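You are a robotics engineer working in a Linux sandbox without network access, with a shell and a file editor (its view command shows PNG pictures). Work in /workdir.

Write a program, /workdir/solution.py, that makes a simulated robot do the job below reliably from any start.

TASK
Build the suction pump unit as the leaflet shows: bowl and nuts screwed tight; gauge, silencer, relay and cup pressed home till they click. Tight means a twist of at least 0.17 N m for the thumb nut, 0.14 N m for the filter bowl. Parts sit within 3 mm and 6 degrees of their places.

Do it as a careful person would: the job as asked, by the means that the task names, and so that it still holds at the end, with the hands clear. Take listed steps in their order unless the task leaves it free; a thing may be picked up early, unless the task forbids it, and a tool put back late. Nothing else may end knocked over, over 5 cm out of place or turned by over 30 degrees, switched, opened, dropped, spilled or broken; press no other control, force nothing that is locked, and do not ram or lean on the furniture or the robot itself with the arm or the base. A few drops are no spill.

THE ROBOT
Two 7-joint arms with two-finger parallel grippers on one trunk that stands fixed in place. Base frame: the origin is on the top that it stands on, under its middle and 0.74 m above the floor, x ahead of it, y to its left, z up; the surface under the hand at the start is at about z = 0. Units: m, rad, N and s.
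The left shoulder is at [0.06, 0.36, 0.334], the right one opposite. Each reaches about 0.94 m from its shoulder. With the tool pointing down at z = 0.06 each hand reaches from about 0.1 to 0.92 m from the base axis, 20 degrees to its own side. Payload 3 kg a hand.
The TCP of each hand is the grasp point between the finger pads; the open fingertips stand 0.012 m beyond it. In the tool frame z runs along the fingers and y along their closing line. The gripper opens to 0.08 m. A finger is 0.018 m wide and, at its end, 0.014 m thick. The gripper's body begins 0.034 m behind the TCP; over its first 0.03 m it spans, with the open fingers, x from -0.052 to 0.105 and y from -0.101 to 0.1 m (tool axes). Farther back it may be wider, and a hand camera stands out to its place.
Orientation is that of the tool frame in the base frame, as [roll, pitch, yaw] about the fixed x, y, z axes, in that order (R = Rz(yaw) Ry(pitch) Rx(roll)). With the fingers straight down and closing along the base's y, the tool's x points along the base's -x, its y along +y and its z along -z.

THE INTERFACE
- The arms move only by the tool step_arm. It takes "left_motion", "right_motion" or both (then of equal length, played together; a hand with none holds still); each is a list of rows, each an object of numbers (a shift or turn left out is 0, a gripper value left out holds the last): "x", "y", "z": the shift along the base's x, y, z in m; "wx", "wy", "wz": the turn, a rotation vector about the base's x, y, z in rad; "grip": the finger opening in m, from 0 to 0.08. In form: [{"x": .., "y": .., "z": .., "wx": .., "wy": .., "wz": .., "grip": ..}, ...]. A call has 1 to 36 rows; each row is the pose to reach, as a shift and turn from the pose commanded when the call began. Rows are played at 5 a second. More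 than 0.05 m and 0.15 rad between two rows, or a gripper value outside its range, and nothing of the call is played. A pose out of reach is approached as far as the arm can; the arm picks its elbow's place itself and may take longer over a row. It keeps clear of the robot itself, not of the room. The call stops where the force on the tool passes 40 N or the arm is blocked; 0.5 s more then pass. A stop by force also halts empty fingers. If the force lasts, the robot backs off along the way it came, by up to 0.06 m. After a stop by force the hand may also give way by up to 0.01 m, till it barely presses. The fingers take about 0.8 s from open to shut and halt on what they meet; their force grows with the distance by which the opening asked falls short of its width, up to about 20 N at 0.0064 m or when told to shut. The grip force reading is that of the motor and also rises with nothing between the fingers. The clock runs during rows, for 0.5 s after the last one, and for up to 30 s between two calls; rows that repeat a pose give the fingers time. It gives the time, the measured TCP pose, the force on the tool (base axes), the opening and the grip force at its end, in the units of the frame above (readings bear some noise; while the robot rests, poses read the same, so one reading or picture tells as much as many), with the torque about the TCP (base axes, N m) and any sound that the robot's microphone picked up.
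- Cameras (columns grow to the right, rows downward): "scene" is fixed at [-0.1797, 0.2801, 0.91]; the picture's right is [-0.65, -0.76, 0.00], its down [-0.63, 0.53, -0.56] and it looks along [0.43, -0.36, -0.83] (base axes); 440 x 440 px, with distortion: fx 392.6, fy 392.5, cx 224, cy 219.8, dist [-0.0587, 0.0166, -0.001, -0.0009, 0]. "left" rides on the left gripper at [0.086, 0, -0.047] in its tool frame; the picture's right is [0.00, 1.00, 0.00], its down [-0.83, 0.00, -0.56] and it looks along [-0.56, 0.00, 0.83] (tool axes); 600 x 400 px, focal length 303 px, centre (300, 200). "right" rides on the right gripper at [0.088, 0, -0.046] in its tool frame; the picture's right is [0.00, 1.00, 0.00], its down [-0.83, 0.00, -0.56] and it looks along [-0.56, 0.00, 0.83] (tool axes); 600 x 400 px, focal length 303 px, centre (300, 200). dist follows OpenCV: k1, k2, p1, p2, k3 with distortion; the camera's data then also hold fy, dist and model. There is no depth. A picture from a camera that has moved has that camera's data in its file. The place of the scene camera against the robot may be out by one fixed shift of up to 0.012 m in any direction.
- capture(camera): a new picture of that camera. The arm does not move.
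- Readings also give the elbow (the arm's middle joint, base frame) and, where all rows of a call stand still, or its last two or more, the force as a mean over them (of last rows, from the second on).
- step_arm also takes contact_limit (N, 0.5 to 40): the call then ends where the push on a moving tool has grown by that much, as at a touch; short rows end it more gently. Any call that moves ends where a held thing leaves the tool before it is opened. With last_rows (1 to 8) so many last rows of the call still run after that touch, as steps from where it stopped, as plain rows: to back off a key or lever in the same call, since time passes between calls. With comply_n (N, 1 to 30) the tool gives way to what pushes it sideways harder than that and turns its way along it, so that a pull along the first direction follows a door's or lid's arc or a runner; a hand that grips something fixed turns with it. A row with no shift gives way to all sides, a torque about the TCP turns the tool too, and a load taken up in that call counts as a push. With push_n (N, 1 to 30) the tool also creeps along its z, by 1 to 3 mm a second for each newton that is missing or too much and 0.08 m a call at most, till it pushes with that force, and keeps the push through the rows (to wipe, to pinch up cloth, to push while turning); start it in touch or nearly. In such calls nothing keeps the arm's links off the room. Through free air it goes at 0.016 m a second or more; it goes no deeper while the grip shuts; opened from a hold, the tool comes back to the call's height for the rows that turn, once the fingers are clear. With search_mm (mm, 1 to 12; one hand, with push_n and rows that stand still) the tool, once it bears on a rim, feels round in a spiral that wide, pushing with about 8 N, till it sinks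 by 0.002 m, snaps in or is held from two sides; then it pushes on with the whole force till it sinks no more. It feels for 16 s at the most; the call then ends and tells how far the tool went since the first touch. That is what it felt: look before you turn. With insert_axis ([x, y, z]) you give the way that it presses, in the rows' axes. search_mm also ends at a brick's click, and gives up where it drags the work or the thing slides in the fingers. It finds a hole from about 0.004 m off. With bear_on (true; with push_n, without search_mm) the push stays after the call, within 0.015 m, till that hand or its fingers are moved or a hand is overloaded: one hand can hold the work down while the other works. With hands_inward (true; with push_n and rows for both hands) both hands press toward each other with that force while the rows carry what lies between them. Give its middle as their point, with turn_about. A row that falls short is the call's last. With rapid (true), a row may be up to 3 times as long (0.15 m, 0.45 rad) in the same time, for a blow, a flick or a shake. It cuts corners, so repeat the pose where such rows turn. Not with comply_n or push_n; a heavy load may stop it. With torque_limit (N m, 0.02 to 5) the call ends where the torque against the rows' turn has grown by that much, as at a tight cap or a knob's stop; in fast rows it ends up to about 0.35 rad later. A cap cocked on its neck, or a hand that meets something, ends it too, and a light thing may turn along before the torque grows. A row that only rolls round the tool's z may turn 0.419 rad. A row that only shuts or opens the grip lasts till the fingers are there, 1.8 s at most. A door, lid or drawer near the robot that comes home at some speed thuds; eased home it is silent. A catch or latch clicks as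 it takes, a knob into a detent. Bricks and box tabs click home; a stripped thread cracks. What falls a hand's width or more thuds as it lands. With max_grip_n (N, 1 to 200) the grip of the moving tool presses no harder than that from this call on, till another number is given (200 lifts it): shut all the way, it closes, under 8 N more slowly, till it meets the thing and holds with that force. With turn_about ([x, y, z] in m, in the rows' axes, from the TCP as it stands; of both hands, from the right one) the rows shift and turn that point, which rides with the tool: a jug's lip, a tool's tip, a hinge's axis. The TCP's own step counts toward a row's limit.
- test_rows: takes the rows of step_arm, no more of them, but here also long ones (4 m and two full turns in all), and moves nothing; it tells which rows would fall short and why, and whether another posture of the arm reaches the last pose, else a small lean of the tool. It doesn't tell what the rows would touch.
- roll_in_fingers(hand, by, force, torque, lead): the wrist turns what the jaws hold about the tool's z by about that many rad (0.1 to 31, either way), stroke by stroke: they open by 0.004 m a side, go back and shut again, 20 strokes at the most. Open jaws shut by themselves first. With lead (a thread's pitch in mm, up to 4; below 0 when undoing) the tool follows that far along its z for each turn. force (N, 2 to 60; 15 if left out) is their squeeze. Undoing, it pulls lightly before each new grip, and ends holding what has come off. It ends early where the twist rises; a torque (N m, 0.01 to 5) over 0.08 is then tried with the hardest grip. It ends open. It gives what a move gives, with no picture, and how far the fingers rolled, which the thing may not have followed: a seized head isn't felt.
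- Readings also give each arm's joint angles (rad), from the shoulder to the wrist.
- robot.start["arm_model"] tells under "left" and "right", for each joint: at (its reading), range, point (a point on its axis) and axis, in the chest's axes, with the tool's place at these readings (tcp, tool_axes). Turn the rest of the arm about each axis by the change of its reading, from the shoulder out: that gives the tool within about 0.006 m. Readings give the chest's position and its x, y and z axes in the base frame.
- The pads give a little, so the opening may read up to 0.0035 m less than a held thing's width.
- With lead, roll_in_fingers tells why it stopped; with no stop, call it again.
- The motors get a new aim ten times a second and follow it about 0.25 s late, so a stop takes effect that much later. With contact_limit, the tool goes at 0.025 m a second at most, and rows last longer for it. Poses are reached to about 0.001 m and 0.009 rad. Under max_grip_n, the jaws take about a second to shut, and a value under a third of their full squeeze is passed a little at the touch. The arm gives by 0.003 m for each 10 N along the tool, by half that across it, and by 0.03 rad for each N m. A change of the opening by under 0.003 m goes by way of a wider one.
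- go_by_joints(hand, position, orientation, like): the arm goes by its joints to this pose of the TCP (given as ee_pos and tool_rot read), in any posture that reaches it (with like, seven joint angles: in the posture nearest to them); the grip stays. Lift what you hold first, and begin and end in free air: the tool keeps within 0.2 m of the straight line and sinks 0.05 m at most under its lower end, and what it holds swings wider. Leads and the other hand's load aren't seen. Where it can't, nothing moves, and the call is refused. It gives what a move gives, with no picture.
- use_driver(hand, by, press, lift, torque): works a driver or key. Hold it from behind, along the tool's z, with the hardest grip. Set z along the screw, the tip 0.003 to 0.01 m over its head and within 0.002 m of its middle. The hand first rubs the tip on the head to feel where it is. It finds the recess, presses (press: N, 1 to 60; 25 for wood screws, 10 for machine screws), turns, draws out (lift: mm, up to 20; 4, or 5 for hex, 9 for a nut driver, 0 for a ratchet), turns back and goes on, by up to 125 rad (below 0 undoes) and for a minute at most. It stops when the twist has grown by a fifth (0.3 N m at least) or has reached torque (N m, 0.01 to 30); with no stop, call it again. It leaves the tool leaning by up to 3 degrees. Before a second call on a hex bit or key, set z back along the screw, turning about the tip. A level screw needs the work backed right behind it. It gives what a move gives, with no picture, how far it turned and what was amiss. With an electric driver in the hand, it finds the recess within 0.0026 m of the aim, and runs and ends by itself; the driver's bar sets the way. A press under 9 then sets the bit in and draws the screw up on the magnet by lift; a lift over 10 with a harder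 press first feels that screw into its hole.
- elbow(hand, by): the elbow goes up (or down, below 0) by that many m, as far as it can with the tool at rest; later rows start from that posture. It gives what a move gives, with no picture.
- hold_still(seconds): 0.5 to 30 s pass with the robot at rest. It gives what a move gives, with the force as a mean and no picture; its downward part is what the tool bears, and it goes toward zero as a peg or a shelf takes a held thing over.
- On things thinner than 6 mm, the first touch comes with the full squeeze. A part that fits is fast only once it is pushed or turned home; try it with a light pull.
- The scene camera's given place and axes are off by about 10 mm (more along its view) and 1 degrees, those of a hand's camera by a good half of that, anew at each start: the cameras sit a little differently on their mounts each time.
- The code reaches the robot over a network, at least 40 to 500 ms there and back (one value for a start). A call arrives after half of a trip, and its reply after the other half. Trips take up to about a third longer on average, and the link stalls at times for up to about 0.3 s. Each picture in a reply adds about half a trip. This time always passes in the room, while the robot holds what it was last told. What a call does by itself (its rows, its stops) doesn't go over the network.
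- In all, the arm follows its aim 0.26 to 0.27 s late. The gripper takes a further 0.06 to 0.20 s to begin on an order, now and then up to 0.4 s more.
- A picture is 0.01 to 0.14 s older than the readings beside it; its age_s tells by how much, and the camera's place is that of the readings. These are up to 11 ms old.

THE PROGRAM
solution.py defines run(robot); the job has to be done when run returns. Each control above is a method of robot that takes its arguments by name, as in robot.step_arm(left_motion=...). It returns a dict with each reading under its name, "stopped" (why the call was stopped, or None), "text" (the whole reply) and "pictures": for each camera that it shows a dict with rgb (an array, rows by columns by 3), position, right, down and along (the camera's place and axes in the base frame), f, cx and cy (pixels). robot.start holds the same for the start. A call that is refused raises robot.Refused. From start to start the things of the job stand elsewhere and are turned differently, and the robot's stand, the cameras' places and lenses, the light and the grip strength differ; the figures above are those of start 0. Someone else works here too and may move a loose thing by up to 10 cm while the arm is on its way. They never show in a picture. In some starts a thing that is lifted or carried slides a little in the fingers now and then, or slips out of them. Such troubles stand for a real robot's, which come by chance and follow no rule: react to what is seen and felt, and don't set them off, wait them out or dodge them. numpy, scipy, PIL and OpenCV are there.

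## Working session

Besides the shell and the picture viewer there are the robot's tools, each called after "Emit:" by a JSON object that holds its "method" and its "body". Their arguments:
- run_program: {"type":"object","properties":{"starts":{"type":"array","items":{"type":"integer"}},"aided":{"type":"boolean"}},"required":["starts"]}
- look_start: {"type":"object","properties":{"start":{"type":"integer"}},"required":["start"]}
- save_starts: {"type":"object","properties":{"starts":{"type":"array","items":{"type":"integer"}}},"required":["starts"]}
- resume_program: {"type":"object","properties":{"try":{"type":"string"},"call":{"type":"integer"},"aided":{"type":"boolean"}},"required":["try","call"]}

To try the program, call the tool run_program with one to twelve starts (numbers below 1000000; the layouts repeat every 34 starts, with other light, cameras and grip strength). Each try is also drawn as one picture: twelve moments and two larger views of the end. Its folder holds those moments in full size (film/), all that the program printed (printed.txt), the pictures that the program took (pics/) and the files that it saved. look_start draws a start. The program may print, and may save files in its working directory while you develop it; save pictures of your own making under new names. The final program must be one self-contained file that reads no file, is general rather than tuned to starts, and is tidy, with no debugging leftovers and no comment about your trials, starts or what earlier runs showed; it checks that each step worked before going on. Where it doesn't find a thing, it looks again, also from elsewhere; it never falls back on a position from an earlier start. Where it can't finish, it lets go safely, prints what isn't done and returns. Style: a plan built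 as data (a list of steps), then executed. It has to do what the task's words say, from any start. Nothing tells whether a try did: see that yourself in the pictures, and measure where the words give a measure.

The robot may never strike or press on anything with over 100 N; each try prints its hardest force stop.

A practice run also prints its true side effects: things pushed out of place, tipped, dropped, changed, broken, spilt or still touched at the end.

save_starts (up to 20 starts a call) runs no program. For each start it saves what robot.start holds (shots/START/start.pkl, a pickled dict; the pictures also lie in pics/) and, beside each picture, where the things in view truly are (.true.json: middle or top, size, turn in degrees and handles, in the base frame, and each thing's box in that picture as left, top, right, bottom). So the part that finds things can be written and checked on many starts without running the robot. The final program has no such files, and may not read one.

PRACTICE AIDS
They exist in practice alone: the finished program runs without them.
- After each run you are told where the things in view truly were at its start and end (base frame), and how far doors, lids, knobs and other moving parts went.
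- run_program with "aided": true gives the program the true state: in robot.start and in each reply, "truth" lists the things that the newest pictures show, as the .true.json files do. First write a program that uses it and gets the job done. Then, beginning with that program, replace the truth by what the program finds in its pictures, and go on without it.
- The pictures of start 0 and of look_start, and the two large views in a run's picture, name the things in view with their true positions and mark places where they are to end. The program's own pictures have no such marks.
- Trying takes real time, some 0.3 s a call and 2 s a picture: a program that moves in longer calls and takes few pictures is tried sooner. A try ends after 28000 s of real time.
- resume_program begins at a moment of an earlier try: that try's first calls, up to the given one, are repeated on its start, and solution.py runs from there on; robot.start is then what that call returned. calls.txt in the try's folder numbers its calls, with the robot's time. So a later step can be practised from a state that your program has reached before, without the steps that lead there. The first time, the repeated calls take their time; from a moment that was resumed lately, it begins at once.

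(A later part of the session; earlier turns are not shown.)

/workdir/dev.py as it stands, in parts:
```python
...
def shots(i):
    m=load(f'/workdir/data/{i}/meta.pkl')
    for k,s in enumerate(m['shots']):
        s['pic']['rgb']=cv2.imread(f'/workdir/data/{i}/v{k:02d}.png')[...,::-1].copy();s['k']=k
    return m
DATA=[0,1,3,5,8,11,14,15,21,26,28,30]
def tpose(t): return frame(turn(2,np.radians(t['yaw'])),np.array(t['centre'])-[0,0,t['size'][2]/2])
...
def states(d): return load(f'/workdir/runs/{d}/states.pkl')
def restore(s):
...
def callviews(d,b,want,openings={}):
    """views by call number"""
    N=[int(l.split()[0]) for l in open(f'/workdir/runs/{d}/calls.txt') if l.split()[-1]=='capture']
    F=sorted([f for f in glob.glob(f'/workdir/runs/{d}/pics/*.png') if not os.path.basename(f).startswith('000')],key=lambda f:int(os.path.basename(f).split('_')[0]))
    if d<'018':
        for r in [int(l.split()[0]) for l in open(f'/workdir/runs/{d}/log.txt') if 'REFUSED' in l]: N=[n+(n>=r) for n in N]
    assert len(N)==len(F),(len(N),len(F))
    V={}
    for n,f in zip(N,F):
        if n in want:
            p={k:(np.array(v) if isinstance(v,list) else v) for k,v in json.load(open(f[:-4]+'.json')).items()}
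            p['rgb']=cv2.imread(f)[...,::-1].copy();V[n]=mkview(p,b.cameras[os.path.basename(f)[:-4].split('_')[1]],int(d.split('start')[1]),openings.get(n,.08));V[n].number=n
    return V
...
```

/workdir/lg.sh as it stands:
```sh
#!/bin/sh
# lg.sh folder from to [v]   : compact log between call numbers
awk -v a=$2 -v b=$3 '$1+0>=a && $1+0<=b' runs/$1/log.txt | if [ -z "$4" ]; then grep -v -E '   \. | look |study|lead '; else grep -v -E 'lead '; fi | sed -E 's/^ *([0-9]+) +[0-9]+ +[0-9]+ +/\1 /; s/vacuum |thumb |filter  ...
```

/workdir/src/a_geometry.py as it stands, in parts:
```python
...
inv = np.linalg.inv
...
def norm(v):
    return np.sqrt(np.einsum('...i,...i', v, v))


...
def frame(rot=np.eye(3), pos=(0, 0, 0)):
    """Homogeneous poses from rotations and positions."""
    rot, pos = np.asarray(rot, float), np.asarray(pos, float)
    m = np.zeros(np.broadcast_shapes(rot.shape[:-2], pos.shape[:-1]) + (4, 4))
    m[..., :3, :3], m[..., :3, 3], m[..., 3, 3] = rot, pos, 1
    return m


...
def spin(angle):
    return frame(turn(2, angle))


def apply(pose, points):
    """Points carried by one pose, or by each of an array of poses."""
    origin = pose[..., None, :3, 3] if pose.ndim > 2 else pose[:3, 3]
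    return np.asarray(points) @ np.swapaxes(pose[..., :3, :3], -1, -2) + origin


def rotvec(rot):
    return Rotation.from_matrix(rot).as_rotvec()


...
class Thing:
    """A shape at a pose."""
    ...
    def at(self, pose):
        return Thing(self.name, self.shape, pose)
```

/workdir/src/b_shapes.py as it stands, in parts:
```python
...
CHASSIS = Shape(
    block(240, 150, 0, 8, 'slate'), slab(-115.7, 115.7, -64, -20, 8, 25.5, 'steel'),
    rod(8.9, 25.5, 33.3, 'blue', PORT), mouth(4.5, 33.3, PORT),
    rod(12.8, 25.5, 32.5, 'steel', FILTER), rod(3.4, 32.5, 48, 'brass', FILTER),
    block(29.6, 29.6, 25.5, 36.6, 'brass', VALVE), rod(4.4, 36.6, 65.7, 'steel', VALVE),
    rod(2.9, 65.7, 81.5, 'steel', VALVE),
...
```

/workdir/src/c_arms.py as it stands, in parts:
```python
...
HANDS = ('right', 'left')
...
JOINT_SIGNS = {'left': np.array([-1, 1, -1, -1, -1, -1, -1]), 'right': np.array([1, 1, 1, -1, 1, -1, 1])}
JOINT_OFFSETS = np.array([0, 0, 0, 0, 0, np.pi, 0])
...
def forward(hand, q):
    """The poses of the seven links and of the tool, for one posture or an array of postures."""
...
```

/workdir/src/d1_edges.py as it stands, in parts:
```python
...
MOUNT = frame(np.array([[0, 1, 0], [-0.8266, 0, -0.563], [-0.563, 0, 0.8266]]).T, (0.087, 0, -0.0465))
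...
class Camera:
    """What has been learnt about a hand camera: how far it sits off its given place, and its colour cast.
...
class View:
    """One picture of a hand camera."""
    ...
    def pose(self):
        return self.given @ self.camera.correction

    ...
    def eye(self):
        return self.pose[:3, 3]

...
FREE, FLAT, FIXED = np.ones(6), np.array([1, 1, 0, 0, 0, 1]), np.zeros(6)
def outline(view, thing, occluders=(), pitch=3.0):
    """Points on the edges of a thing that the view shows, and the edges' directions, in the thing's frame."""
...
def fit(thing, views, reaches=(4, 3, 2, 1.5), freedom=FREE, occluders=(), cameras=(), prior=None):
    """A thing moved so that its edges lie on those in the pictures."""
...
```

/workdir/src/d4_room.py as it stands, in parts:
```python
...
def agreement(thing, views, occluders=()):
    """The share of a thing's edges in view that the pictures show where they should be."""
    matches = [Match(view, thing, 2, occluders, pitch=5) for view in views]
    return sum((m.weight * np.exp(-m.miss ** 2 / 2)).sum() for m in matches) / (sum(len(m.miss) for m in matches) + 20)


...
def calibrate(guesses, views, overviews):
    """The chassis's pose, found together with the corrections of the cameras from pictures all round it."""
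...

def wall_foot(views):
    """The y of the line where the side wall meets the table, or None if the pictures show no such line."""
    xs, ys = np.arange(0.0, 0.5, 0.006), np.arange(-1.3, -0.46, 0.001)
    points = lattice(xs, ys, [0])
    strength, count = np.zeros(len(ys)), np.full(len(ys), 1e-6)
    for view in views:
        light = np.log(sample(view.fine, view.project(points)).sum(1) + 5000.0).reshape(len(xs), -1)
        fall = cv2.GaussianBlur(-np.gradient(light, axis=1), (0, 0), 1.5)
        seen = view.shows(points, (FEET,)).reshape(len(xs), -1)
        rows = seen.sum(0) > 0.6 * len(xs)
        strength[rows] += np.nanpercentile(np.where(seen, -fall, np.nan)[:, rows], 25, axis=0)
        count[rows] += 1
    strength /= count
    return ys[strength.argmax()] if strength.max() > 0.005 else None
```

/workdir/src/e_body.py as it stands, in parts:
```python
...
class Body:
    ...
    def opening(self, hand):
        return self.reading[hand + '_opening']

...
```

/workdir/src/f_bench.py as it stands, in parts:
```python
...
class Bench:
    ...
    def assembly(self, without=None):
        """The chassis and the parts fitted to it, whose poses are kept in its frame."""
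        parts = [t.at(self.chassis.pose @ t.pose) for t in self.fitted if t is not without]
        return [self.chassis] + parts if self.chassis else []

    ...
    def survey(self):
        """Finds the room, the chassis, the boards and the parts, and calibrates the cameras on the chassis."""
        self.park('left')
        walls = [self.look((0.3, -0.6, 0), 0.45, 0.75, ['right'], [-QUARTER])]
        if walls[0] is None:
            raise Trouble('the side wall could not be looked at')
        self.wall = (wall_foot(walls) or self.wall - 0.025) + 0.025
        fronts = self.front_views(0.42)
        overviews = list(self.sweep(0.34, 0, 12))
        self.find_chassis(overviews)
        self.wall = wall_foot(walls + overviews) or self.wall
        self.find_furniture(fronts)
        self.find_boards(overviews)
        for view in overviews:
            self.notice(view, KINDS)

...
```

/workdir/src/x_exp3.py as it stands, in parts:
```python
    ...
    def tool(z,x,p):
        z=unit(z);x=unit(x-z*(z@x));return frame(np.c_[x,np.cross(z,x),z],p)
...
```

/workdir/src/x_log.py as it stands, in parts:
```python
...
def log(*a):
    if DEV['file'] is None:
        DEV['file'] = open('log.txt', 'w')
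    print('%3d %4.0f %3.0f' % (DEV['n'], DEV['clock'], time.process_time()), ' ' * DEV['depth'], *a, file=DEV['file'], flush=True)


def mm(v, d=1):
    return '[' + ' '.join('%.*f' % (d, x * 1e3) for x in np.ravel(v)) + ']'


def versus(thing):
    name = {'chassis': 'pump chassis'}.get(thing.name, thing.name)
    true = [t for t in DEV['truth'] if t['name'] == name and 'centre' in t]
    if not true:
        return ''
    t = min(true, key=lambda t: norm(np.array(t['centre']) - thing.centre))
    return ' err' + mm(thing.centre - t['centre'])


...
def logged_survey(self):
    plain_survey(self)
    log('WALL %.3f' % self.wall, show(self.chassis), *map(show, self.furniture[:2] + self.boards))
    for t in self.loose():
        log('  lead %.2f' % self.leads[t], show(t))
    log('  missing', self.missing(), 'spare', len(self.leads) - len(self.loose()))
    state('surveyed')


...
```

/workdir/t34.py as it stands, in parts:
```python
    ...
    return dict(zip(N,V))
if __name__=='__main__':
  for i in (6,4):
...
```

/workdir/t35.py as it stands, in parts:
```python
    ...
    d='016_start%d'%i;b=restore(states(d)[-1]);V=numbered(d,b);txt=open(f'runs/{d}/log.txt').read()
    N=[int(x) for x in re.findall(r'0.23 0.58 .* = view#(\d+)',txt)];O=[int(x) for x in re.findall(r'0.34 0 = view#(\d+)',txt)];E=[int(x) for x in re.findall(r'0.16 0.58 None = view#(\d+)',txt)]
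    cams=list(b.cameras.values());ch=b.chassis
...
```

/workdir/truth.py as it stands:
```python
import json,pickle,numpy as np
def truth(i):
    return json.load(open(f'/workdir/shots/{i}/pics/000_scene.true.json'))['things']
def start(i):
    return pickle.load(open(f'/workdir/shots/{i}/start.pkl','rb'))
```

```bash
cd /workdir; cat > t39.py <<'EOF'
from dev import *
def recal(d):
    S=states(d);s=[s for s in S if s['tag']=='surveyed'][0];b=restore(s);old={h:c.correction.copy() for h,c in b.cameras.items()}
    L=open(f'runs/{d}/log.txt').read();L=L[:L.index('WALL')]
    ov=[int(x) for x in re.findall(r'0.34 0 .*?= view#(\d+)',L)];cl=[int(x) for x in re.findall(r'view#(\d+)',L[L.index('find_chassis'):].split('\n',1)[1].split('wall_foot')[0])]
    for c in b.cameras.values(): c.correction=frame()
    V=callviews(d,b,ov+cl)
    calibrate([b.chassis],[V[n] for n in cl],[V[n] for n in ov])
    return old,{h:c.correction.copy() for h,c in b.cameras.items()}
def true(s,name,near):
    T=[t for t in s['truth'] if t['name']==name and 'centre' in t];return min((np.array(t['centre']) for t in T),key=lambda c:norm(c-near)) if T else near*np.nan
if __name__=='__main__':
  E=[]
  for d in sys.argv[1:]:
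    cals=recal(d);last=None
    for s in states(d):
        if not s['tag'].startswith('regard') or s['tag'].count('view')>1 or s['n']>600: continue
        b=restore(s);h=b.held.hand
        if b.held.name==last and b.body.pose(h)[2,3]<.1: continue
        last=b.held.name
        v=callviews(d,b,[s['n']],{s['n']:b.body.opening(h)})[s['n']]
        bel=Thing(b.held.name,b.held.grasp.shape,b.body.pose(h)@inv(b.held.grasp.pose));R=b.body.pose(h)[:3,:3]
        e0=bel.centre-true(s,bel.name,bel.centre);row=[]
        for cal in cals:
            b.cameras[h].correction=cal[h]
            ch=fit(b.chassis,[v],(4,3,2,1.5),FLAT,[bel]+b.assembly()[1:]);ec=ch.centre-true(s,'pump chassis',ch.centre)
            p=fit(bel,[v],(8,6,4,3,2,1.5),prior=(bel.pose,[.002,.002,.002,.01,.01,.01],R))
            row+=[((e0-ec)*[1,1,0])@R*1e3,(p.centre-bel.centre)@R*1e3]
        E.append(row)
        print(d[4:],s['n'],h[0],bel.name[-8:].ljust(8),'rel old',row[0][:2].round(1),'new',row[2][:2].round(1),' inhand old',row[1].round(1),'new',row[3].round(1))
  print(np.nanmedian(np.abs(E),0))
EOF
python3 t39.py 017_start9 017_start2 017_start13 017_start15 017_start20 017_start23
```

```text
start9 70 r bber pad rel old [1.4 0.5] new [1.3 1.3]  inhand old [-2.6 -0.3 -0.1] new [-2.2 -1.6 -0.1]
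start9 104 r bber pad rel old [ 0.9 -0.2] new [0.7 0.7]  inhand old [-1.8 -0.  -0.1] new [-1.3 -1.4 -0.2]
start9 129 r uum pump rel old [-1.3  0.7] new [-1.6  1.3]  inhand old [ 0.1 -0.7 -0.7] new [ 0.4 -2.1 -0.7]
start9 162 r mp plate rel old [-1.7 -0.3] new [-1.7  0.5]  inhand old [-0.1  0.2  0.4] new [ 0.4 -1.2  0.3]
start9 199 l humb nut rel old [0.2 0.1] new [-0.   0.1]  inhand old [-0.5  0.7 -0.4] new [-0.1  0.6 -0. ]
start9 234 r humb nut rel old [ 0.  -0.2] new [-0.2  0.4]  inhand old [-0.1  0.6 -0.4] new [ 0.4 -0.7 -0.4]
start9 284 r lve coil rel old [-0.1 -1.6] new [ 0.  -1.1]  inhand old [-0.1  1.  -0.7] new [ 0.3 -0.4 -0.8]
start9 293 r lve coil rel old [-0.1 -0.6] new [-0.   0.1]  inhand old [0.3 0.2 0.2] new [ 0.8 -1.3  0. ]
start9 315 r  element rel old [-0.2 -1.3] new [-0.3 -0.6]  inhand old [-0.2  0.6 -0.4] new [ 0.2 -0.8 -0.4]
start9 367 l humb nut rel old [-0.6  0.7] new [-0.8  1. ]  inhand old [ 0.2  0.7 -0.7] new [ 0.6  0.7 -0.3]
start9 375 l humb nut rel old [-1.6 -1.1] new [-2.1 -0.8]  inhand old [0.1 0.6 0.1] new [0.6 0.6 0.4]
start9 379 l humb nut rel old [-1.6 -1.1] new [-2.  -0.7]  inhand old [0.2 0.7 0.2] new [0.7 0.7 0.5]
start9 385 l humb nut rel old [-1.7 -0.2] new [-2.1  0.1]  inhand old [ 0.1  0.6 -0.1] new [0.6 0.6 0.2]
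start9 393 l humb nut rel old [-1.5 -0.1] new [-1.9  0.2]  inhand old [ 0.1  0.3 -0.4] new [ 0.5  0.2 -0.1]
start9 427 l ter bowl rel old [-0.2 -1.3] new [-0.3 -1.1]  inhand old [-0.1  1.1 -0.7] new [ 0.3  1.  -0.4]
start9 459 r silencer rel old [ 0.7 -1.8] new [ 0.7 -1.4]  inhand old [-0.2  1.4 -0.8] new [ 0.1  0.1 -0.7]
start9 491 r silencer rel old [-1.7  0.5] new [-1.8  1. ]  inhand old [ 0.7  0.  -0.8] new [ 1.  -1.2 -0.8]
start9 523 l um gauge rel old [ 0.2 -1.2] new [ 0.1 -1. ]  inhand old [-0.8  0.6 -0.4] new [-0.4  0.6 -1.2]
start9 526 l um gauge rel old [-3.4 -0.8] new [-3.5 -0.6]  inhand old [ 0.9  0.2 -1. ] new [ 1.1  0.2 -0.5]
start2 61 r bber pad rel old [ 0.6 -0.6] new [ 1.1 -1.3]  inhand old [-1.   0.5 -0.5] new [-0.8  1.8 -0.5]
start2 84 r uum pump rel old [-1.  -0.8] new [-0.6 -1.4]  inhand old [ 0.5  1.1 -1.9] new [-1.   1.8 -1. ]
start2 111 r mp plate rel old [ 0.6 -0.1] new [ 1.  -0.7]  inhand old [-0.2  0.4 -0.3] new [-0.3  1.8 -0.4]
start2 139 r humb nut rel old [0.3 0.1] new [ 1.  -0.7]  inhand old [ 0.4 -0.8 -0.9] new [-0.3  0.5 -0.8]
start2 174 r humb nut rel old [0.1 0.4] new [ 0.9 -0.1]  inhand old [ 0.4 -0.4 -0.6] new [-0.2  0.8 -0.4]
start13 108 r bber pad rel old [0.4 1.2] new [-0.1  1.9]  inhand old [-1.3 -0.6  0.3] new [-0.5 -1.5  0.5]
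start13 199 r bber pad rel old [0.7 0.9] new [0.2 1.6]  inhand old [-1.8 -0.7  0.5] new [-0.9 -1.6  0.7]
start13 243 r bber pad rel old [0.5 1.4] new [-0.   2.1]  inhand old [-1.1 -0.9  0.6] new [-0.4 -1.8  1. ]
start20 62 r bber pad rel old [-0.8  1.4] new [-1.   1.1]  inhand old [ 0.3 -0.7  0.2] new [ 0.7 -1.  -1.8]
start20 65 r bber pad rel old [-2.3  1.8] new [-2.4  1.5]  inhand old [ 0.6 -0.7 -1. ] new [ 1.4 -1.  -1. ]
start20 100 r uum pump rel old [-1.1  1.5] new [-1.3  1.1]  inhand old [-0.8 -1.1  0.7] new [-0.1 -1.2  0.6]
start20 127 r mp plate rel old [0.2 2.2] new [0.2 1.9]  inhand old [ 0.5  0.3 -0.7] new [ 1.7  0.2 -0.8]
start20 130 r mp plate rel old [-1.   1.4] new [-1.1  1.2]  inhand old [ 0.6 -0.3 -0.4] new [ 1.4 -0.6 -0.3]
start20 163 r humb nut rel old [2.8 0.3] new [2.2 0.1]  inhand old [0.6 0.4 1.1] new [-1.  -0.2 -1.3]
start23 70 l bber pad rel old [-3.7 -0.1] new [-3.5 -0.4]  inhand old [-0.2  0.4 -1.1] new [-0.5  0.2 -0.6]
start23 107 l bber pad rel old [-1.6  0.3] new [-1.5 -0.1]  inhand old [ 0.6 -0.3 -1.2] new [ 0.   0.4 -0.5]
start23 145 l bber pad rel old [-0.6  0.3] new [-0.5 -0.1]  inhand old [-0.1 -0.5  0.2] new [-0.1  0.4  0.5]
start23 170 l bber pad rel old [-2.4  0.2] new [-2.3 -0.2]  inhand old [-0.4 -0.1 -1.1] new [-1.3  0.5 -0.3]
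start23 205 l bber pad rel old [-0.8  1.1] new [-0.7  0.8]  inhand old [ 0.7 -0.5 -1. ] new [-0.2 -0.1 -0.1]
start23 248 l bber pad rel old [-0.9  0.3] new [-0.8  0.1]  inhand old [ 3.9 -0.6 -3.2] new [ 4.2 -0.2 -3.1]
[[0.816 0.686 0.003]
 [0.443 0.594 0.577]
 [0.976 0.8   0.003]
 [0.549 0.725 0.491]]
```

```bash
cd /workdir; cat > t40.py <<'EOF'
from dev import *
for i in (0,5,14):
    m=shots(i)
    for h in HANDS:
        A=[];B=[];C=[]
        for s in m['shots']:
            if s['cam']!=h: continue
            st=s['state'];tool=frame(Rotation.from_euler('xyz',st[h+'_tool_rot']).as_matrix(),st[h+'_ee_pos'])
            g=View(s['pic'],Camera(h),tool,.08).given@inv(MOUNT)
            fk=forward(h,np.array(st[h+'_joint angles'])*JOINT_SIGNS[h]+JOINT_OFFSETS)[7]
            tw=lambda a,b:np.r_[(inv(a)@b)[:3,3]*1e3,np.degrees(rotvec((inv(a)@b)[:3,:3]))]
            A.append(tw(tool,g));B.append(tw(tool,fk));C.append(tw(fk,g))
        print(i,h,len(A))
        for n,X in (('cam-read',A),('fk-read',B),('cam-fk',C)): print('   ',n,'mean',np.mean(X,0).round(2),'std',np.std(X,0).round(2))
        if i==0 and h=='right': print(np.round(A,2)[:14])
EOF
python3 t40.py
```

```text
0 right 25
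    cam-read mean [ 0.27  0.29  0.45  0.03  0.02 -0.03] std [0.63 0.66 0.35 0.11 0.11 0.07]
    fk-read mean [-0.06 -0.03  0.03 -0.02 -0.    0.01] std [0.34 0.38 0.2  0.07 0.05 0.09]
    cam-fk mean [ 0.34  0.32  0.43  0.05  0.02 -0.04] std [0.79 0.64 0.34 0.11 0.11 0.1 ]
[[ 0.24  0.7   0.75  0.11  0.03 -0.15]
 [ 0.67  0.94  0.97 -0.09  0.07 -0.01]
 [ 0.04  0.75  1.   -0.19 -0.21  0.13]
 [-0.45  0.22  0.1  -0.05 -0.01 -0.  ]
 [ 1.16  0.41  0.41 -0.06 -0.07 -0.13]
 [-0.18 -0.57  0.6   0.07  0.12 -0.07]
 [ 0.86 -0.96  0.53 -0.06  0.19  0.06]
 [-0.21  0.89 -0.1   0.14  0.05 -0.09]
 [-0.47  0.71  0.45  0.21  0.05 -0.07]
 [-0.31 -0.05  0.05  0.14  0.07 -0.05]
 [ 0.23  0.67 -0.21  0.19 -0.17  0.02]
 [ 0.51  0.97  0.48  0.11 -0.09 -0.03]
 [-0.1  -0.12  0.32  0.23  0.2  -0.05]
 [ 0.11  1.18  0.64  0.1  -0.06 -0.07]]
0 left 20
    cam-read mean [-1.27  0.36 -1.46 -0.    0.02 -0.07] std [0.65 0.47 0.27 0.12 0.08 0.06]
    fk-read mean [ 0.   -0.01 -0.09 -0.02  0.01  0.02] std [0.27 0.37 0.27 0.05 0.05 0.07]
    cam-fk mean [-1.27  0.38 -1.37  0.02  0.   -0.09] std [0.72 0.6  0.3  0.09 0.08 0.08]
5 right 23
    cam-read mean [-1.4  -0.26 -0.44  0.01  0.06 -0.02] std [0.68 0.5  0.21 0.07 0.07 0.05]
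    fk-read mean [ 0.05  0.02  0.09  0.    0.01 -0.02] std [0.4  0.29 0.33 0.05 0.05 0.09]
    cam-fk mean [-1.44 -0.28 -0.53  0.01  0.05 -0.  ] std [0.8  0.6  0.37 0.07 0.07 0.09]
5 left 22
    cam-read mean [-1.13 -0.24 -1.39 -0.    0.04 -0.01] std [0.5  0.59 0.23 0.06 0.07 0.04]
    fk-read mean [ 0.01 -0.06  0.07 -0.02 -0.    0.  ] std [0.3  0.42 0.31 0.06 0.05 0.07]
    cam-fk mean [-1.14 -0.18 -1.46  0.02  0.05 -0.01] std [0.46 0.53 0.38 0.07 0.06 0.06]
14 right 31
    cam-read mean [-1.28  0.61 -0.47  0.02  0.06 -0.02] std [0.81 0.53 0.3  0.07 0.06 0.09]
    fk-read mean [-0.08 -0.02 -0.07 -0.01 -0.02  0.01] std [0.34 0.28 0.34 0.05 0.06 0.06]
    cam-fk mean [-1.2   0.63 -0.39  0.03  0.08 -0.04] std [0.81 0.56 0.38 0.07 0.07 0.1 ]
14 left 14
    cam-read mean [-1.26  0.32 -1.59  0.03  0.06 -0.05] std [0.7  0.62 0.41 0.08 0.07 0.06]
    fk-read mean [ 0.03  0.02 -0.01 -0.    0.02 -0.01] std [0.42 0.33 0.39 0.03 0.07 0.07]
    cam-fk mean [-1.3   0.3  -1.58  0.04  0.04 -0.04] std [0.76 0.67 0.52 0.07 0.09 0.06]
```

```bash
cd /workdir; cat > t41.py <<'EOF'
from t39 import *
for d in ('017_start9','017_start23','017_start20'):
    last=None;G=[]
    for s in states(d):
        if not s['tag'].startswith('regard') or s['tag'].count('view')>1 or s['n']>600: continue
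        b=restore(s);h=b.held.hand
        v=callviews(d,b,[s['n']])[s['n']];tool=b.body.pose(h);c=true(s,b.held.name,tool[:3,3]);cam=v.given@inv(MOUNT)
        print(d[4:],s['n'],h[0],b.held.name[-8:].ljust(8),'part in reading',(apply(inv(tool),c)*1e3).round(1),'in camera',(apply(inv(cam),c)*1e3).round(1),'cam-read',((inv(tool)@cam)[:3,3]*1e3).round(1))
EOF
python3 t41.py
```

```text
start9 70 r bber pad part in reading [-1.4 -0.  10.8] in camera [ 0.6  0.7 11.4] cam-read [-2.  -0.7 -0.6]
start9 104 r bber pad part in reading [-0.4  0.7  9.6] in camera [1.5 1.2 9.8] cam-read [-1.9 -0.5 -0.2]
start9 129 r uum pump part in reading [ 3.   0.1 11.6] in camera [ 3.4  1.1 12.3] cam-read [-0.4 -1.  -0.7]
start9 134 r uum pump part in reading [ 2.8  0.3 12.6] in camera [ 3.5  0.8 13.2] cam-read [-0.7 -0.5 -0.6]
start9 162 r mp plate part in reading [2.2 0.6 3.4] in camera [3.5 0.8 3.8] cam-read [-1.4 -0.2 -0.4]
start9 168 r mp plate part in reading [ 1.3 -0.3  2.6] in camera [3.2 0.2 3.3] cam-read [-1.9 -0.5 -0.7]
start9 173 r mp plate part in reading [1.9 0.  3.4] in camera [3.6 0.7 3.9] cam-read [-1.8 -0.7 -0.5]
start9 199 l humb nut part in reading [-1.1 -0.3  9.9] in camera [-0.4 -1.  10.9] cam-read [-0.7  0.6 -1. ]
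start9 234 r humb nut part in reading [ 1.2 -0.2 10.9] in camera [ 3.1 -0.4 11.4] cam-read [-1.9  0.1 -0.5]
start9 284 r lve coil part in reading [-0.6  0.3  6.1] in camera [ 1.5 -0.3  7.4] cam-read [-2.1  0.6 -1.3]
start9 293 r lve coil part in reading [-1.1 -0.1  5.4] in camera [ 1.1 -0.4  6.2] cam-read [-2.1  0.3 -0.8]
start9 315 r  element part in reading [0.3 0.1 5.5] in camera [ 2.  -0.1  6. ] cam-read [-1.7  0.2 -0.5]
start9 323 r  element part in reading [-0.6  0.5  5.1] in camera [1.7 0.3 6.2] cam-read [-2.3  0.2 -1.1]
start9 331 r  element part in reading [-0.7 -0.1  5.4] in camera [ 1.4 -0.2  6.2] cam-read [-2.1  0.1 -0.8]
start9 338 r  element part in reading [-0.8 -0.5  5.8] in camera [ 1.4 -1.   6.8] cam-read [-2.2  0.5 -1. ]
start9 346 r  element part in reading [-0.8 -0.4  5.7] in camera [ 1.2 -0.6  6.4] cam-read [-2.1  0.2 -0.8]
start9 367 l humb nut part in reading [-0.2 -0.7 10. ] in camera [ 1.3 -1.3 11.4] cam-read [-1.4  0.6 -1.4]
start9 375 l humb nut part in reading [0.6 0.3 9.4] in camera [ 1.7 -0.4 10.7] cam-read [-1.1  0.7 -1.3]
start9 379 l humb nut part in reading [ 0.2  0.2 10.3] in camera [ 1.2 -0.7 11.3] cam-read [-0.9  0.9 -1. ]
start9 385 l humb nut part in reading [ 0.5 -0.4  9.5] in camera [ 1.5 -1.3 10.5] cam-read [-1.   0.9 -1. ]
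start9 393 l humb nut part in reading [ 0.3 -0.1 10. ] in camera [ 1.3 -0.7 11.2] cam-read [-1.   0.6 -1.2]
start9 427 l ter bowl part in reading [ 2.9  0.2 11.1] in camera [ 4.1 -0.6 12.3] cam-read [-1.2  0.9 -1.2]
start9 459 r silencer part in reading [-11.5   0.3  14.3] in camera [-9.7 -0.9 15. ] cam-read [-1.8  1.1 -0.8]
start9 491 r silencer part in reading [ 3.5  0.1 19.2] in camera [ 3.6  0.5 19.9] cam-read [-0.2 -0.3 -0.7]
start9 497 r silencer part in reading [ 3.5  0.3 18.7] in camera [ 3.9  0.5 19.2] cam-read [-0.4 -0.2 -0.5]
start9 523 l um gauge part in reading [ 0.8  0.1 13.9] in camera [ 2.4 -0.6 15. ] cam-read [-1.6  0.6 -1.1]
start9 526 l um gauge part in reading [-0.4 -0.2 13.8] in camera [ 1.4 -0.6 15.2] cam-read [-1.8  0.4 -1.4]
start9 535 l um gauge part in reading [ 0.4  0.  13.4] in camera [ 2.1 -0.7 14.5] cam-read [-1.6  0.7 -1.1]
start9 543 l um gauge part in reading [ 0.1  0.7 13.3] in camera [ 1.8 -0.1 14.3] cam-read [-1.7  0.7 -1. ]
start9 551 l um gauge part in reading [ 0.5  0.1 13.2] in camera [ 2.2 -0.4 14.4] cam-read [-1.7  0.5 -1.2]
start9 558 l um gauge part in reading [ 0.6  0.4 13. ] in camera [ 2.3 -0.4 14.3] cam-read [-1.8  0.7 -1.3]
start9 565 l um gauge part in reading [ 0.6  0.2 13.4] in camera [ 2.2 -0.5 14.5] cam-read [-1.7  0.7 -1.1]
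start9 571 l um gauge part in reading [ 0.1  0.7 13.5] in camera [ 1.8  0.1 14.7] cam-read [-1.7  0.6 -1.1]
start9 577 l um gauge part in reading [-0.4 -0.1 13.3] in camera [ 1.4 -0.9 14.5] cam-read [-1.8  0.8 -1.3]
start9 583 l um gauge part in reading [ 0.2  0.1 13.9] in camera [ 2.  -0.6 14.9] cam-read [-1.8  0.7 -1. ]
start9 590 l um gauge part in reading [ 0.4 -0.6 13.7] in camera [ 2.1 -1.2 15.4] cam-read [-1.7  0.6 -1.7]
start23 70 l bber pad part in reading [ 2.4  0.5 13.1] in camera [ 2.4  0.6 14.7] cam-read [ 0.  -0.1 -1.6]
start23 107 l bber pad part in reading [0.8 0.2 9.1] in camera [ 0.8  0.5 10.8] cam-read [ 0.  -0.3 -1.7]
start23 145 l bber pad part in reading [-0.5  0.3 14.2] in camera [-0.4  0.7 15.9] cam-read [-0.2 -0.3 -1.7]
start23 170 l bber pad part in reading [1.1 0.3 9.8] in camera [ 1.1  0.5 11.6] cam-read [-0.  -0.1 -1.8]
start23 205 l bber pad part in reading [-0.4 -0.3  9. ] in camera [-0.2  0.3 10.3] cam-read [-0.2 -0.6 -1.3]
start23 248 l bber pad part in reading [-0.1  0.2  9.1] in camera [ 0.1  0.4 10.7] cam-read [-0.2 -0.2 -1.6]
start20 62 r bber pad part in reading [ 0.9  0.2 14.7] in camera [ 2.1  1.2 14.9] cam-read [-1.2 -1.1 -0.2]
start20 65 r bber pad part in reading [ 1.5 -0.2 13.7] in camera [ 3.   1.1 14.3] cam-read [-1.6 -1.3 -0.6]
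start20 72 r bber pad part in reading [ 1.4 -0.4 14. ] in camera [ 2.6  0.8 14.2] cam-read [-1.3 -1.2 -0.2]
start20 100 r uum pump part in reading [ 0.7  0.5 15. ] in camera [ 2.1  1.7 15.2] cam-read [-1.5 -1.2 -0.2]
start20 127 r mp plate part in reading [-0.2 -0.5 10.8] in camera [ 1.4  1.1 11.2] cam-read [-1.6 -1.6 -0.4]
start20 130 r mp plate part in reading [-0.1 -0.2 10.7] in camera [ 1.5  0.9 11.1] cam-read [-1.6 -1.  -0.4]
start20 163 r humb nut part in reading [-4.3  0.1 10. ] in camera [-2.1  0.4 10.9] cam-read [-2.2 -0.3 -0.9]
```

```bash
cd /workdir; cat > t40.py <<'EOF'
from dev import *
sk=lambda v:np.array([[0,-v[2],v[1]],[v[2],0,-v[0]],[-v[1],v[0],0]])
for i in (0,5,14,21):
    m=shots(i)
    for h in HANDS:
        A=[];y=[];P=[];A2=[];y2=[]
        for s in m['shots']:
            if s['cam']!=h: continue
            st=s['state'];tool=frame(Rotation.from_euler('xyz',st[h+'_tool_rot']).as_matrix(),st[h+'_ee_pos'])
            g=View(s['pic'],Camera(h),tool,.08).given;R=tool[:3,:3];n=(tool@MOUNT)
            A.append(np.hstack([R,np.eye(3),-sk(n[:3,3])]));y.append((g-n)[:3,3]*1e3)
            A2.append(np.hstack([R,np.eye(3)]));y2.append(np.degrees(rotvec(g[:3,:3]@n[:3,:3].T)))
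        A=np.vstack(A);y=np.hstack(y);A2=np.vstack(A2);y2=np.hstack(y2)
        for cols in (3,6,9):
            x=np.linalg.lstsq(A[:,:cols],y,rcond=None)[0];print(i,h,cols,x.round(2),'rms %.2f'%(y-A[:,:cols]@x).std())
        x=np.linalg.lstsq(A2,y2,rcond=None)[0];print('    rot',x.round(2),'rms %.2f'%(y2-A2@x).std())
EOF
python3 t40.py
```

```text
0 right 3 [0.24 0.27 0.42] rms 0.47
0 right 6 [ 0.47  0.04  0.52  0.68  0.68 -0.12] rms 0.24
0 right 9 [ 0.47  0.04  0.53  0.73  0.81 -0.05  0.29 -0.02 -0.19] rms 0.24
    rot [-0.01  0.05  0.08 -0.06 -0.05  0.15] rms 0.07
0 left 3 [-1.29  0.25 -1.47] rms 0.41
0 left 6 [-1.31 -0.01 -0.8   0.82  0.12  0.65] rms 0.23
0 left 9 [-1.31  0.01 -0.74  0.95  0.01  0.61  0.09 -0.33  0.47] rms 0.22
    rot [-0.02  0.05  0.1  -0.09 -0.05  0.19] rms 0.06
5 right 3 [-1.46 -0.28 -0.53] rms 0.52
5 right 6 [-1.17 -0.01 -0.92  0.57 -0.7  -0.47] rms 0.17
5 right 9 [-1.17 -0.   -0.92  0.56 -0.66 -0.4   0.15  0.07  0.  ] rms 0.17
    rot [-0.    0.03  0.04 -0.01  0.08  0.06] rms 0.04
5 left 3 [-1.17 -0.26 -1.45] rms 0.38
5 left 6 [-1.16 -0.07 -0.88  0.02 -0.71  0.58] rms 0.17
5 left 9 [-1.14 -0.09 -0.85 -0.05 -0.59  0.68 -0.08  0.24 -0.46] rms 0.16
    rot [-0.02  0.02  0.06 -0.03  0.07  0.08] rms 0.04
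14 right 3 [-1.35  0.59 -0.56] rms 0.56
14 right 6 [-1.27  0.05 -0.68  0.07  1.1  -0.2 ] rms 0.27
14 right 9 [-1.27  0.06 -0.67  0.04  1.08 -0.17 -0.01  0.09  0.05] rms 0.27
    rot [ 0.    0.05  0.02 -0.02  0.02  0.05] rms 0.07
14 left 3 [-1.32  0.28 -1.67] rms 0.45
14 left 6 [-1.18 -0.02 -1.    0.78  0.65  0.59] rms 0.27
14 left 9 [-1.12 -0.12 -1.13  0.69  0.82  0.63 -0.46  0.49 -0.66] rms 0.26
    rot [ 0.02  0.06  0.04 -0.01  0.    0.09] rms 0.06
21 right 3 [-1.81  0.55 -0.58] rms 0.59
21 right 6 [-1.21  0.1  -0.75  1.02  0.75 -0.42] rms 0.29
21 right 9 [-1.21  0.11 -0.76  0.95  0.72 -0.4   0.09 -0.04  0.17] rms 0.29
    rot [ 0.02  0.04  0.02  0.07 -0.    0.01] rms 0.11
21 left 3 [-1.52  0.03 -1.6 ] rms 0.63
21 left 6 [-1.13 -0.22 -0.48  1.3   0.21  0.99] rms 0.26
21 left 9 [-1.11 -0.17 -0.6   1.12  0.02  1.01 -0.2   0.49  0.25] rms 0.26
    rot [-0.01  0.03  0.11  0.06  0.04  0.09] rms 0.05
```

```bash
cd /workdir; cat > t42.py <<'EOF'
from dev import *
def dviews(i,own):
    m=shots(i);C={h:Camera(h) for h in HANDS};V=[]
    for s in m['shots']:
        st=s['state'];h=s['cam'];tool=frame(Rotation.from_euler('xyz',st[h+'_tool_rot']).as_matrix(),st[h+'_ee_pos'])
        v=View(s['pic'],C[h],tool,st[h+'_opening']);v.tag=s['tag'];v.k=s['k'];v.truth=s['truth'];V.append(v)
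    T={}
    for t in m['things']: T.setdefault(t['name'],[]).append(t)
    return V,C,T
if __name__=='__main__':
  plain=View.__init__
  for i in DATA[:8]:
    for own in (0,1):
        def init(self,p,c,tool,o):
            plain(self,p,c,tool,o)
            if own: self.given=tool@MOUNT
        View.__init__=init
        V,C,T=dviews(i,own);t=T['pump chassis'][0]
        g=Thing('chassis',CHASSIS,tpose(t));cl=[v for v in V if v.tag=='chassis'];ov=[v for v in V if v.tag=='survey']
        ch=calibrate([g,g.at(g.pose@spin(np.pi))],cl,ov)
        E=[]
        for v in V:
            if v.tag in('chassis','survey') or v.tag.startswith('close'):
                if len(outline(v,ch,pitch=5)[0])>250: E.append((fit(ch,[v],(3,2,1.5),FLAT).centre-ch.centre)[:2]*1e3)
        print(i,own,'agree %.3f'%agreement(ch,cl),'err',((ch.centre-t['centre'])*1e3).round(1),'scatter %.2f'%np.sqrt(np.mean(np.square(E))),len(E),*[np.degrees(rotvec(c.correction[:3,:3])).round(2) for c in C.values()])
EOF
python3 t42.py
```

```text
0 0 agree 0.610 err [ 1.3  0.2 -0.2] scatter 0.57 23 [-0.65 -0.37  0.06] [-0.19  0.91 -0.14]
0 1 agree 0.657 err [ 0.5  0.1 -0.2] scatter 0.51 23 [-0.68 -0.08  0.08] [-0.39  0.64 -0.04]
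1 0 agree 0.655 err [-0.7 -0.4 -0.2] scatter 0.43 21 [-0.2   0.06  0.09] [ 0.05 -0.51  0.05]
1 1 agree 0.664 err [-0.3 -0.  -0.2] scatter 0.51 21 [-0.3  -0.13  0.15] [ 0.34 -0.57  0.01]
3 0 agree 0.621 err [-0.6  0.9 -0.2] scatter 0.47 17 [-0.62 -0.32  0.82] [ 0.54  0.4  -0.2 ]
3 1 agree 0.641 err [ 0.5  0.5 -0.2] scatter 0.40 17 [-0.16 -0.23  0.83] [ 0.86  0.02 -0.1 ]
5 0 agree 0.588 err [ 0.5 -0.3 -0.2] scatter 0.59 20 [-0.1  0.1  0.4] [0.21 0.32 0.  ]
5 1 agree 0.615 err [ 0.5  0.5 -0.2] scatter 0.53 20 [-0.44 -0.02  0.44] [ 0.41 -0.05 -0.  ]
8 0 agree 0.616 err [ 1.6  0.6 -0.2] scatter 0.55 21 [ 0.32 -1.03 -0.6 ] [0.22 0.19 0.27]
8 1 agree 0.678 err [ 0.5  0.3 -0.2] scatter 0.35 21 [ 0.46 -0.71 -0.45] [ 0.29 -0.36  0.44]
11 0 agree 0.591 err [-0.8  0.3 -0.2] scatter 0.49 18 [ 0.09 -0.27  0.68] [-0.05 -0.56  0.22]
11 1 agree 0.625 err [ 0.1 -0.2 -0.2] scatter 0.47 17 [-0.2  -0.23  0.54] [-0.17 -0.15  0.2 ]
14 0 agree 0.623 err [ 0.4  0.7 -0.2] scatter 0.32 20 [-0.56  0.26 -0.38] [ 0.47 -0.31  0.02]
14 1 agree 0.626 err [ 0.3  0.3 -0.2] scatter 0.26 20 [-0.28  0.46 -0.44] [ 0.4  -0.12 -0.12]
15 0 agree 0.679 err [-0.9  0.6 -0.2] scatter 0.37 22 [ 0.2  -0.34  0.18] [ 0.55 -0.39  0.17]
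15 1 agree 0.685 err [ 0.3  0.2 -0.2] scatter 0.34 22 [ 0.36 -0.33  0.16] [ 0.22 -0.23  0.2 ]
```

```bash
cd /workdir
./lg.sh 017_start23 55 330 | grep -v -E 'refit_chassis|examine|regard \(' | cut -c1-190 | head -90
```

```text
59 = (<pad [256 -207 12] t1 y25 err[1.2 -1.1 -1.7]>)
59 = <pad [256 -207 12] t1 y25 err[1.2 -1.1 -1.7]>
59 best None = (left:g0/15.5/w40 t1 c1.0, left:g0/15.5/w40 t0 c0.9)
59 pick <pad [256 -207 12] t1 y25 err[1.2 -1.1 -1.7]> left:g0/15.5/w40 t1 c1.0
67 close_on left <pad [255 -208 12] t1 y-65 err[0.4 -2.0 -1.6]> g0/15.5/w40 = hold left g0/15.7/w40
68 best hold left g0/15.7/w40 = (left:g0/15.7/w40 t0 c0.9)
68 insert pad left:g0/15.7/w40 t0 c0.9
70 in hand was <pad [352 -320 111] t0 y90 err[0.5 2.5 3.4]> now <pad [353 -323 109] t2 y91 err[0.6 0.1 0.5]>
71 = False
71 best hold left g2/18.5/w40 = (pass>g135/5.7/w40 c0.5, pass>g0/15.5/w40 c0.6, left:g0/15.5/w40 t0 c0.9)
71 hand_over pass>g135/5.7/w40 c0.5
80 in hand was <pad [367 -9 211] t60 y-144 err[0.5 0.5 -0.0]> now <pad [367 -8 211] t58 y-144 err[1.1 1.0 -0.2]>
83 close_on right <pad [367 -8 211] t58 y-144 err[1.1 1.0 -0.2]> g135/5.7/w40 = hold right g135/5.9/w40
88 best hold right g135/5.9/w40 = (pass>g0/15.5/w40 c0.4, left:g0/15.5/w40 t0 c0.9)
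88 hand_over pass>g0/15.5/w40 c0.4
96 in hand was <pad [461 30 367] t90 y154 err[0.7 0.2 -0.2]> now <pad [460 30 367] t79 y155 err[0.4 -0.3 -0.0]>
102 close_on left <pad [460 30 367] t79 y155 err[0.4 -0.4 -0.0]> g0/15.5/w40 = hold left g0/15.1/w40
105 best hold left g0/15.1/w40 = (left:g0/15.1/w40 t0 c1.0)
105 insert pad left:g0/15.1/w40 t0 c1.0
107 in hand was <pad [352 -320 111] t0 y-90 err[0.2 0.6 -0.0]> now <pad [352 -326 115] t21 y-90 err[0.2 -4.9 3.9]>
108 = False
108 best hold left g21/8.8/w40 = (pass>g180/7.5/w40 c0.6, pass>g0/15.5/w40 c0.9, left:g0/15.5/w40 t0 c0.9)
108 hand_over pass>g180/7.5/w40 c0.6
118 in hand was <pad [364 -4 223] t85 y-168 err[-3.8 4.8 2.0]> now <pad [370 -9 220] t91 y177 err[2.1 0.3 -1.4]>
125 close_on right <pad [370 -9 220] t91 y177 err[2.1 0.2 -1.4]> g180/7.5/w40 = hold right g180/7.8/w40
128 best hold right g180/7.8/w40 = (pass>g0/15.5/w40 c0.9, left:g0/15.5/w40 t0 c0.9)
128 hand_over pass>g0/15.5/w40 c0.9
135 in hand was <pad [370 -2 220] t90 y-25 err[-0.2 0.0 -0.5]> now <pad [370 -2 219] t85 y-25 err[0.0 0.4 -0.5]>
138 close_on left <pad [370 -2 219] t85 y-25 err[0.0 0.3 -0.5]> g0/15.5/w40 = hold left g0/16.1/w40
143 best hold left g0/16.1/w40 = (left:g0/16.1/w40 t0 c0.8)
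143 insert pad left:g0/16.1/w40 t0 c0.8
145 in hand was <pad [352 -321 111] t0 y-90 err[0.3 -0.5 4.1]> now <pad [352 -318 105] t13 y-90 err[0.4 1.5 -1.6]>
146 = False
146 set_down 
151 recover the pad keeps shifting in the fingers
151 find pad
158 = (<pad [363 49 4] t1 y121 err[1.4 -0.4 -2.3]>)
158 = <pad [363 49 4] t1 y121 err[1.4 -0.4 -2.3]>
158 best None = (left:g0/15.5/w40 t1 c1.2, left:g0/15.5/w40 t0 c0.9)
158 pick <pad [363 49 4] t1 y121 err[1.4 -0.4 -2.3]> left:g0/15.5/w40 t1 c1.2
167 close_on left <pad [364 48 4] t1 y31 err[1.7 -0.9 -2.2]> g0/15.5/w40 = hold left g0/18.6/w40
168 best hold left g0/18.6/w40 = (left:g0/18.6/w40 t0 c0.9)
168 insert pad left:g0/18.6/w40 t0 c0.9
170 in hand was <pad [352 -321 111] t0 y91 err[0.3 1.2 -2.8]> now <pad [352 -323 114] t2 y89 err[0.2 -0.6 -0.1]>
171 = False
171 best hold left g2/15.9/w40 = (pass>g135/5.7/w40 c0.4, pass>g0/15.5/w40 c0.6, left:g0/15.5/w40 t0 c0.9)
171 hand_over pass>g135/5.7/w40 c0.4
177 in hand was <pad [413 -7 291] t94 y-41 err[-0.2 1.0 0.4]> now <pad [413 -10 290] t93 y-40 err[-0.1 -2.5 -0.6]>
184 close_on right <pad [413 -10 290] t93 y-40 err[-0.1 -2.5 -0.6]> g135/5.7/w40 = hold right g135/6.1/w40
187 best hold right g135/6.1/w40 = (pass>g0/15.5/w40 c0.5, left:g0/15.5/w40 t0 c0.9)
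187 hand_over pass>g0/15.5/w40 c0.5
193 in hand was <pad [460 29 367] t90 y-26 err[-1.2 -2.5 0.3]> now <pad [461 31 368] t80 y-26 err[-0.4 -0.9 0.5]>
200 close_on left <pad [461 31 368] t80 y-26 err[-0.4 -0.9 0.5]> g0/15.5/w40 = hold left g0/15.4/w40
203 best hold left g0/15.4/w40 = (left:g0/15.4/w40 t0 c1.0)
203 insert pad left:g0/15.4/w40 t0 c1.0
205 in hand was <pad [352 -321 111] t0 y90 err[-0.3 -0.3 -0.4]> now <pad [352 -321 108] t19 y90 err[-0.3 0.5 -2.9]>
206 = False
206 best hold left g19/17.5/w40 = (pass>g180/7.5/w40 c0.6, pass>g0/15.5/w40 c0.9, left:g0/15.5/w40 t0 c0.9)
206 hand_over pass>g180/7.5/w40 c0.6
213 in hand was <pad [369 -12 221] t85 y11 err[-0.0 -3.2 -0.2]> now <pad [370 -10 220] t92 y-4 err[1.2 -0.6 -0.9]>
220 close_on right <pad [370 -10 220] t92 y-4 err[1.2 -0.6 -0.9]> g180/7.5/w40 = hold right g180/7.3/w40
223 best hold right g180/7.3/w40 = (pass>g0/15.5/w40 c0.9, left:g0/15.5/w40 t0 c0.9)
223 hand_over pass>g0/15.5/w40 c0.9
233 in hand was <pad [369 -1 220] t90 y-26 err[-0.7 -0.0 0.1]> now <pad [370 -2 220] t95 y-26 err[-0.4 -0.7 -0.2]>
240 close_on left <pad [370 -2 220] t95 y-26 err[-0.4 -0.7 -0.2]> g0/15.5/w40 = hold left g0/16.2/w40
245 best hold left g0/16.2/w40 = (left:g0/16.2/w40 t0 c0.9)
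245 insert pad left:g0/16.2/w40 t0 c0.9
248 in hand was <pad [352 -321 111] t0 y-89 err[0.2 -0.2 -1.1]> now <pad [352 -322 111] t6 y-90 err[0.4 -0.5 -0.6]>
254 measure pad left
255 SITS at 8.3 <pad [352 -321 14] t0 y-90 err[0.4 0.1 -0.7]> <chassis [311 -371 41] t0 y-90 err[0.5 -1.0 -0.2]>
255 = True
255 carry_out pump
255 find pump
262 = (<pump [362 -210 38] t0 y41 err[0.9 -1.2 -0.2]>)
262 = <pump [362 -210 38] t0 y41 err[0.9 -1.2 -0.2]>
262 best None = (left:g0/44.0/w28 t0 c0.0, left:g0/44.0/w28 t0 c0.5)
262 pick <pump [362 -210 38] t0 y41 err[0.9 -1.2 -0.2]> left:g0/44.0/w28 t0 c0.0
270 close_on left <pump [361 -210 38] t0 y-49 err[0.2 -1.3 -0.2]> g0/44.0/w28 = hold left g0/44.2/w28
272 !! pick  the pump slipped out of the fingers
272 recover the pump slipped out of the fingers
272 find pump
278 = ()
286 = ()
299 = ()
299 !! travel left array the left arm found no way
299 !! travel left ([-0.828  0.63  -0.171 -1.768  0.146  2.368 -0.027], [-1.027  0.622  0.047 -1.771 -0.051  2.375 -0.427], [-0.88   0.624 -0.113 -1.774  0.075  2.383 -1.027], [-0.979  0.621
299 !! travel left array the left arm found no way
299 !! travel left ([-0.828  0.63  -0.171 -1.768  0.146  2.368 -0.027], [-1.027  0.622  0.047 -1.771 -0.051  2.375 -0.427], [-0.88   0.624 -0.113 -1.774  0.075  2.383 -1.027], [-0.979  0.621
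299 = ()
299 !! travel left array the left arm found no way
```

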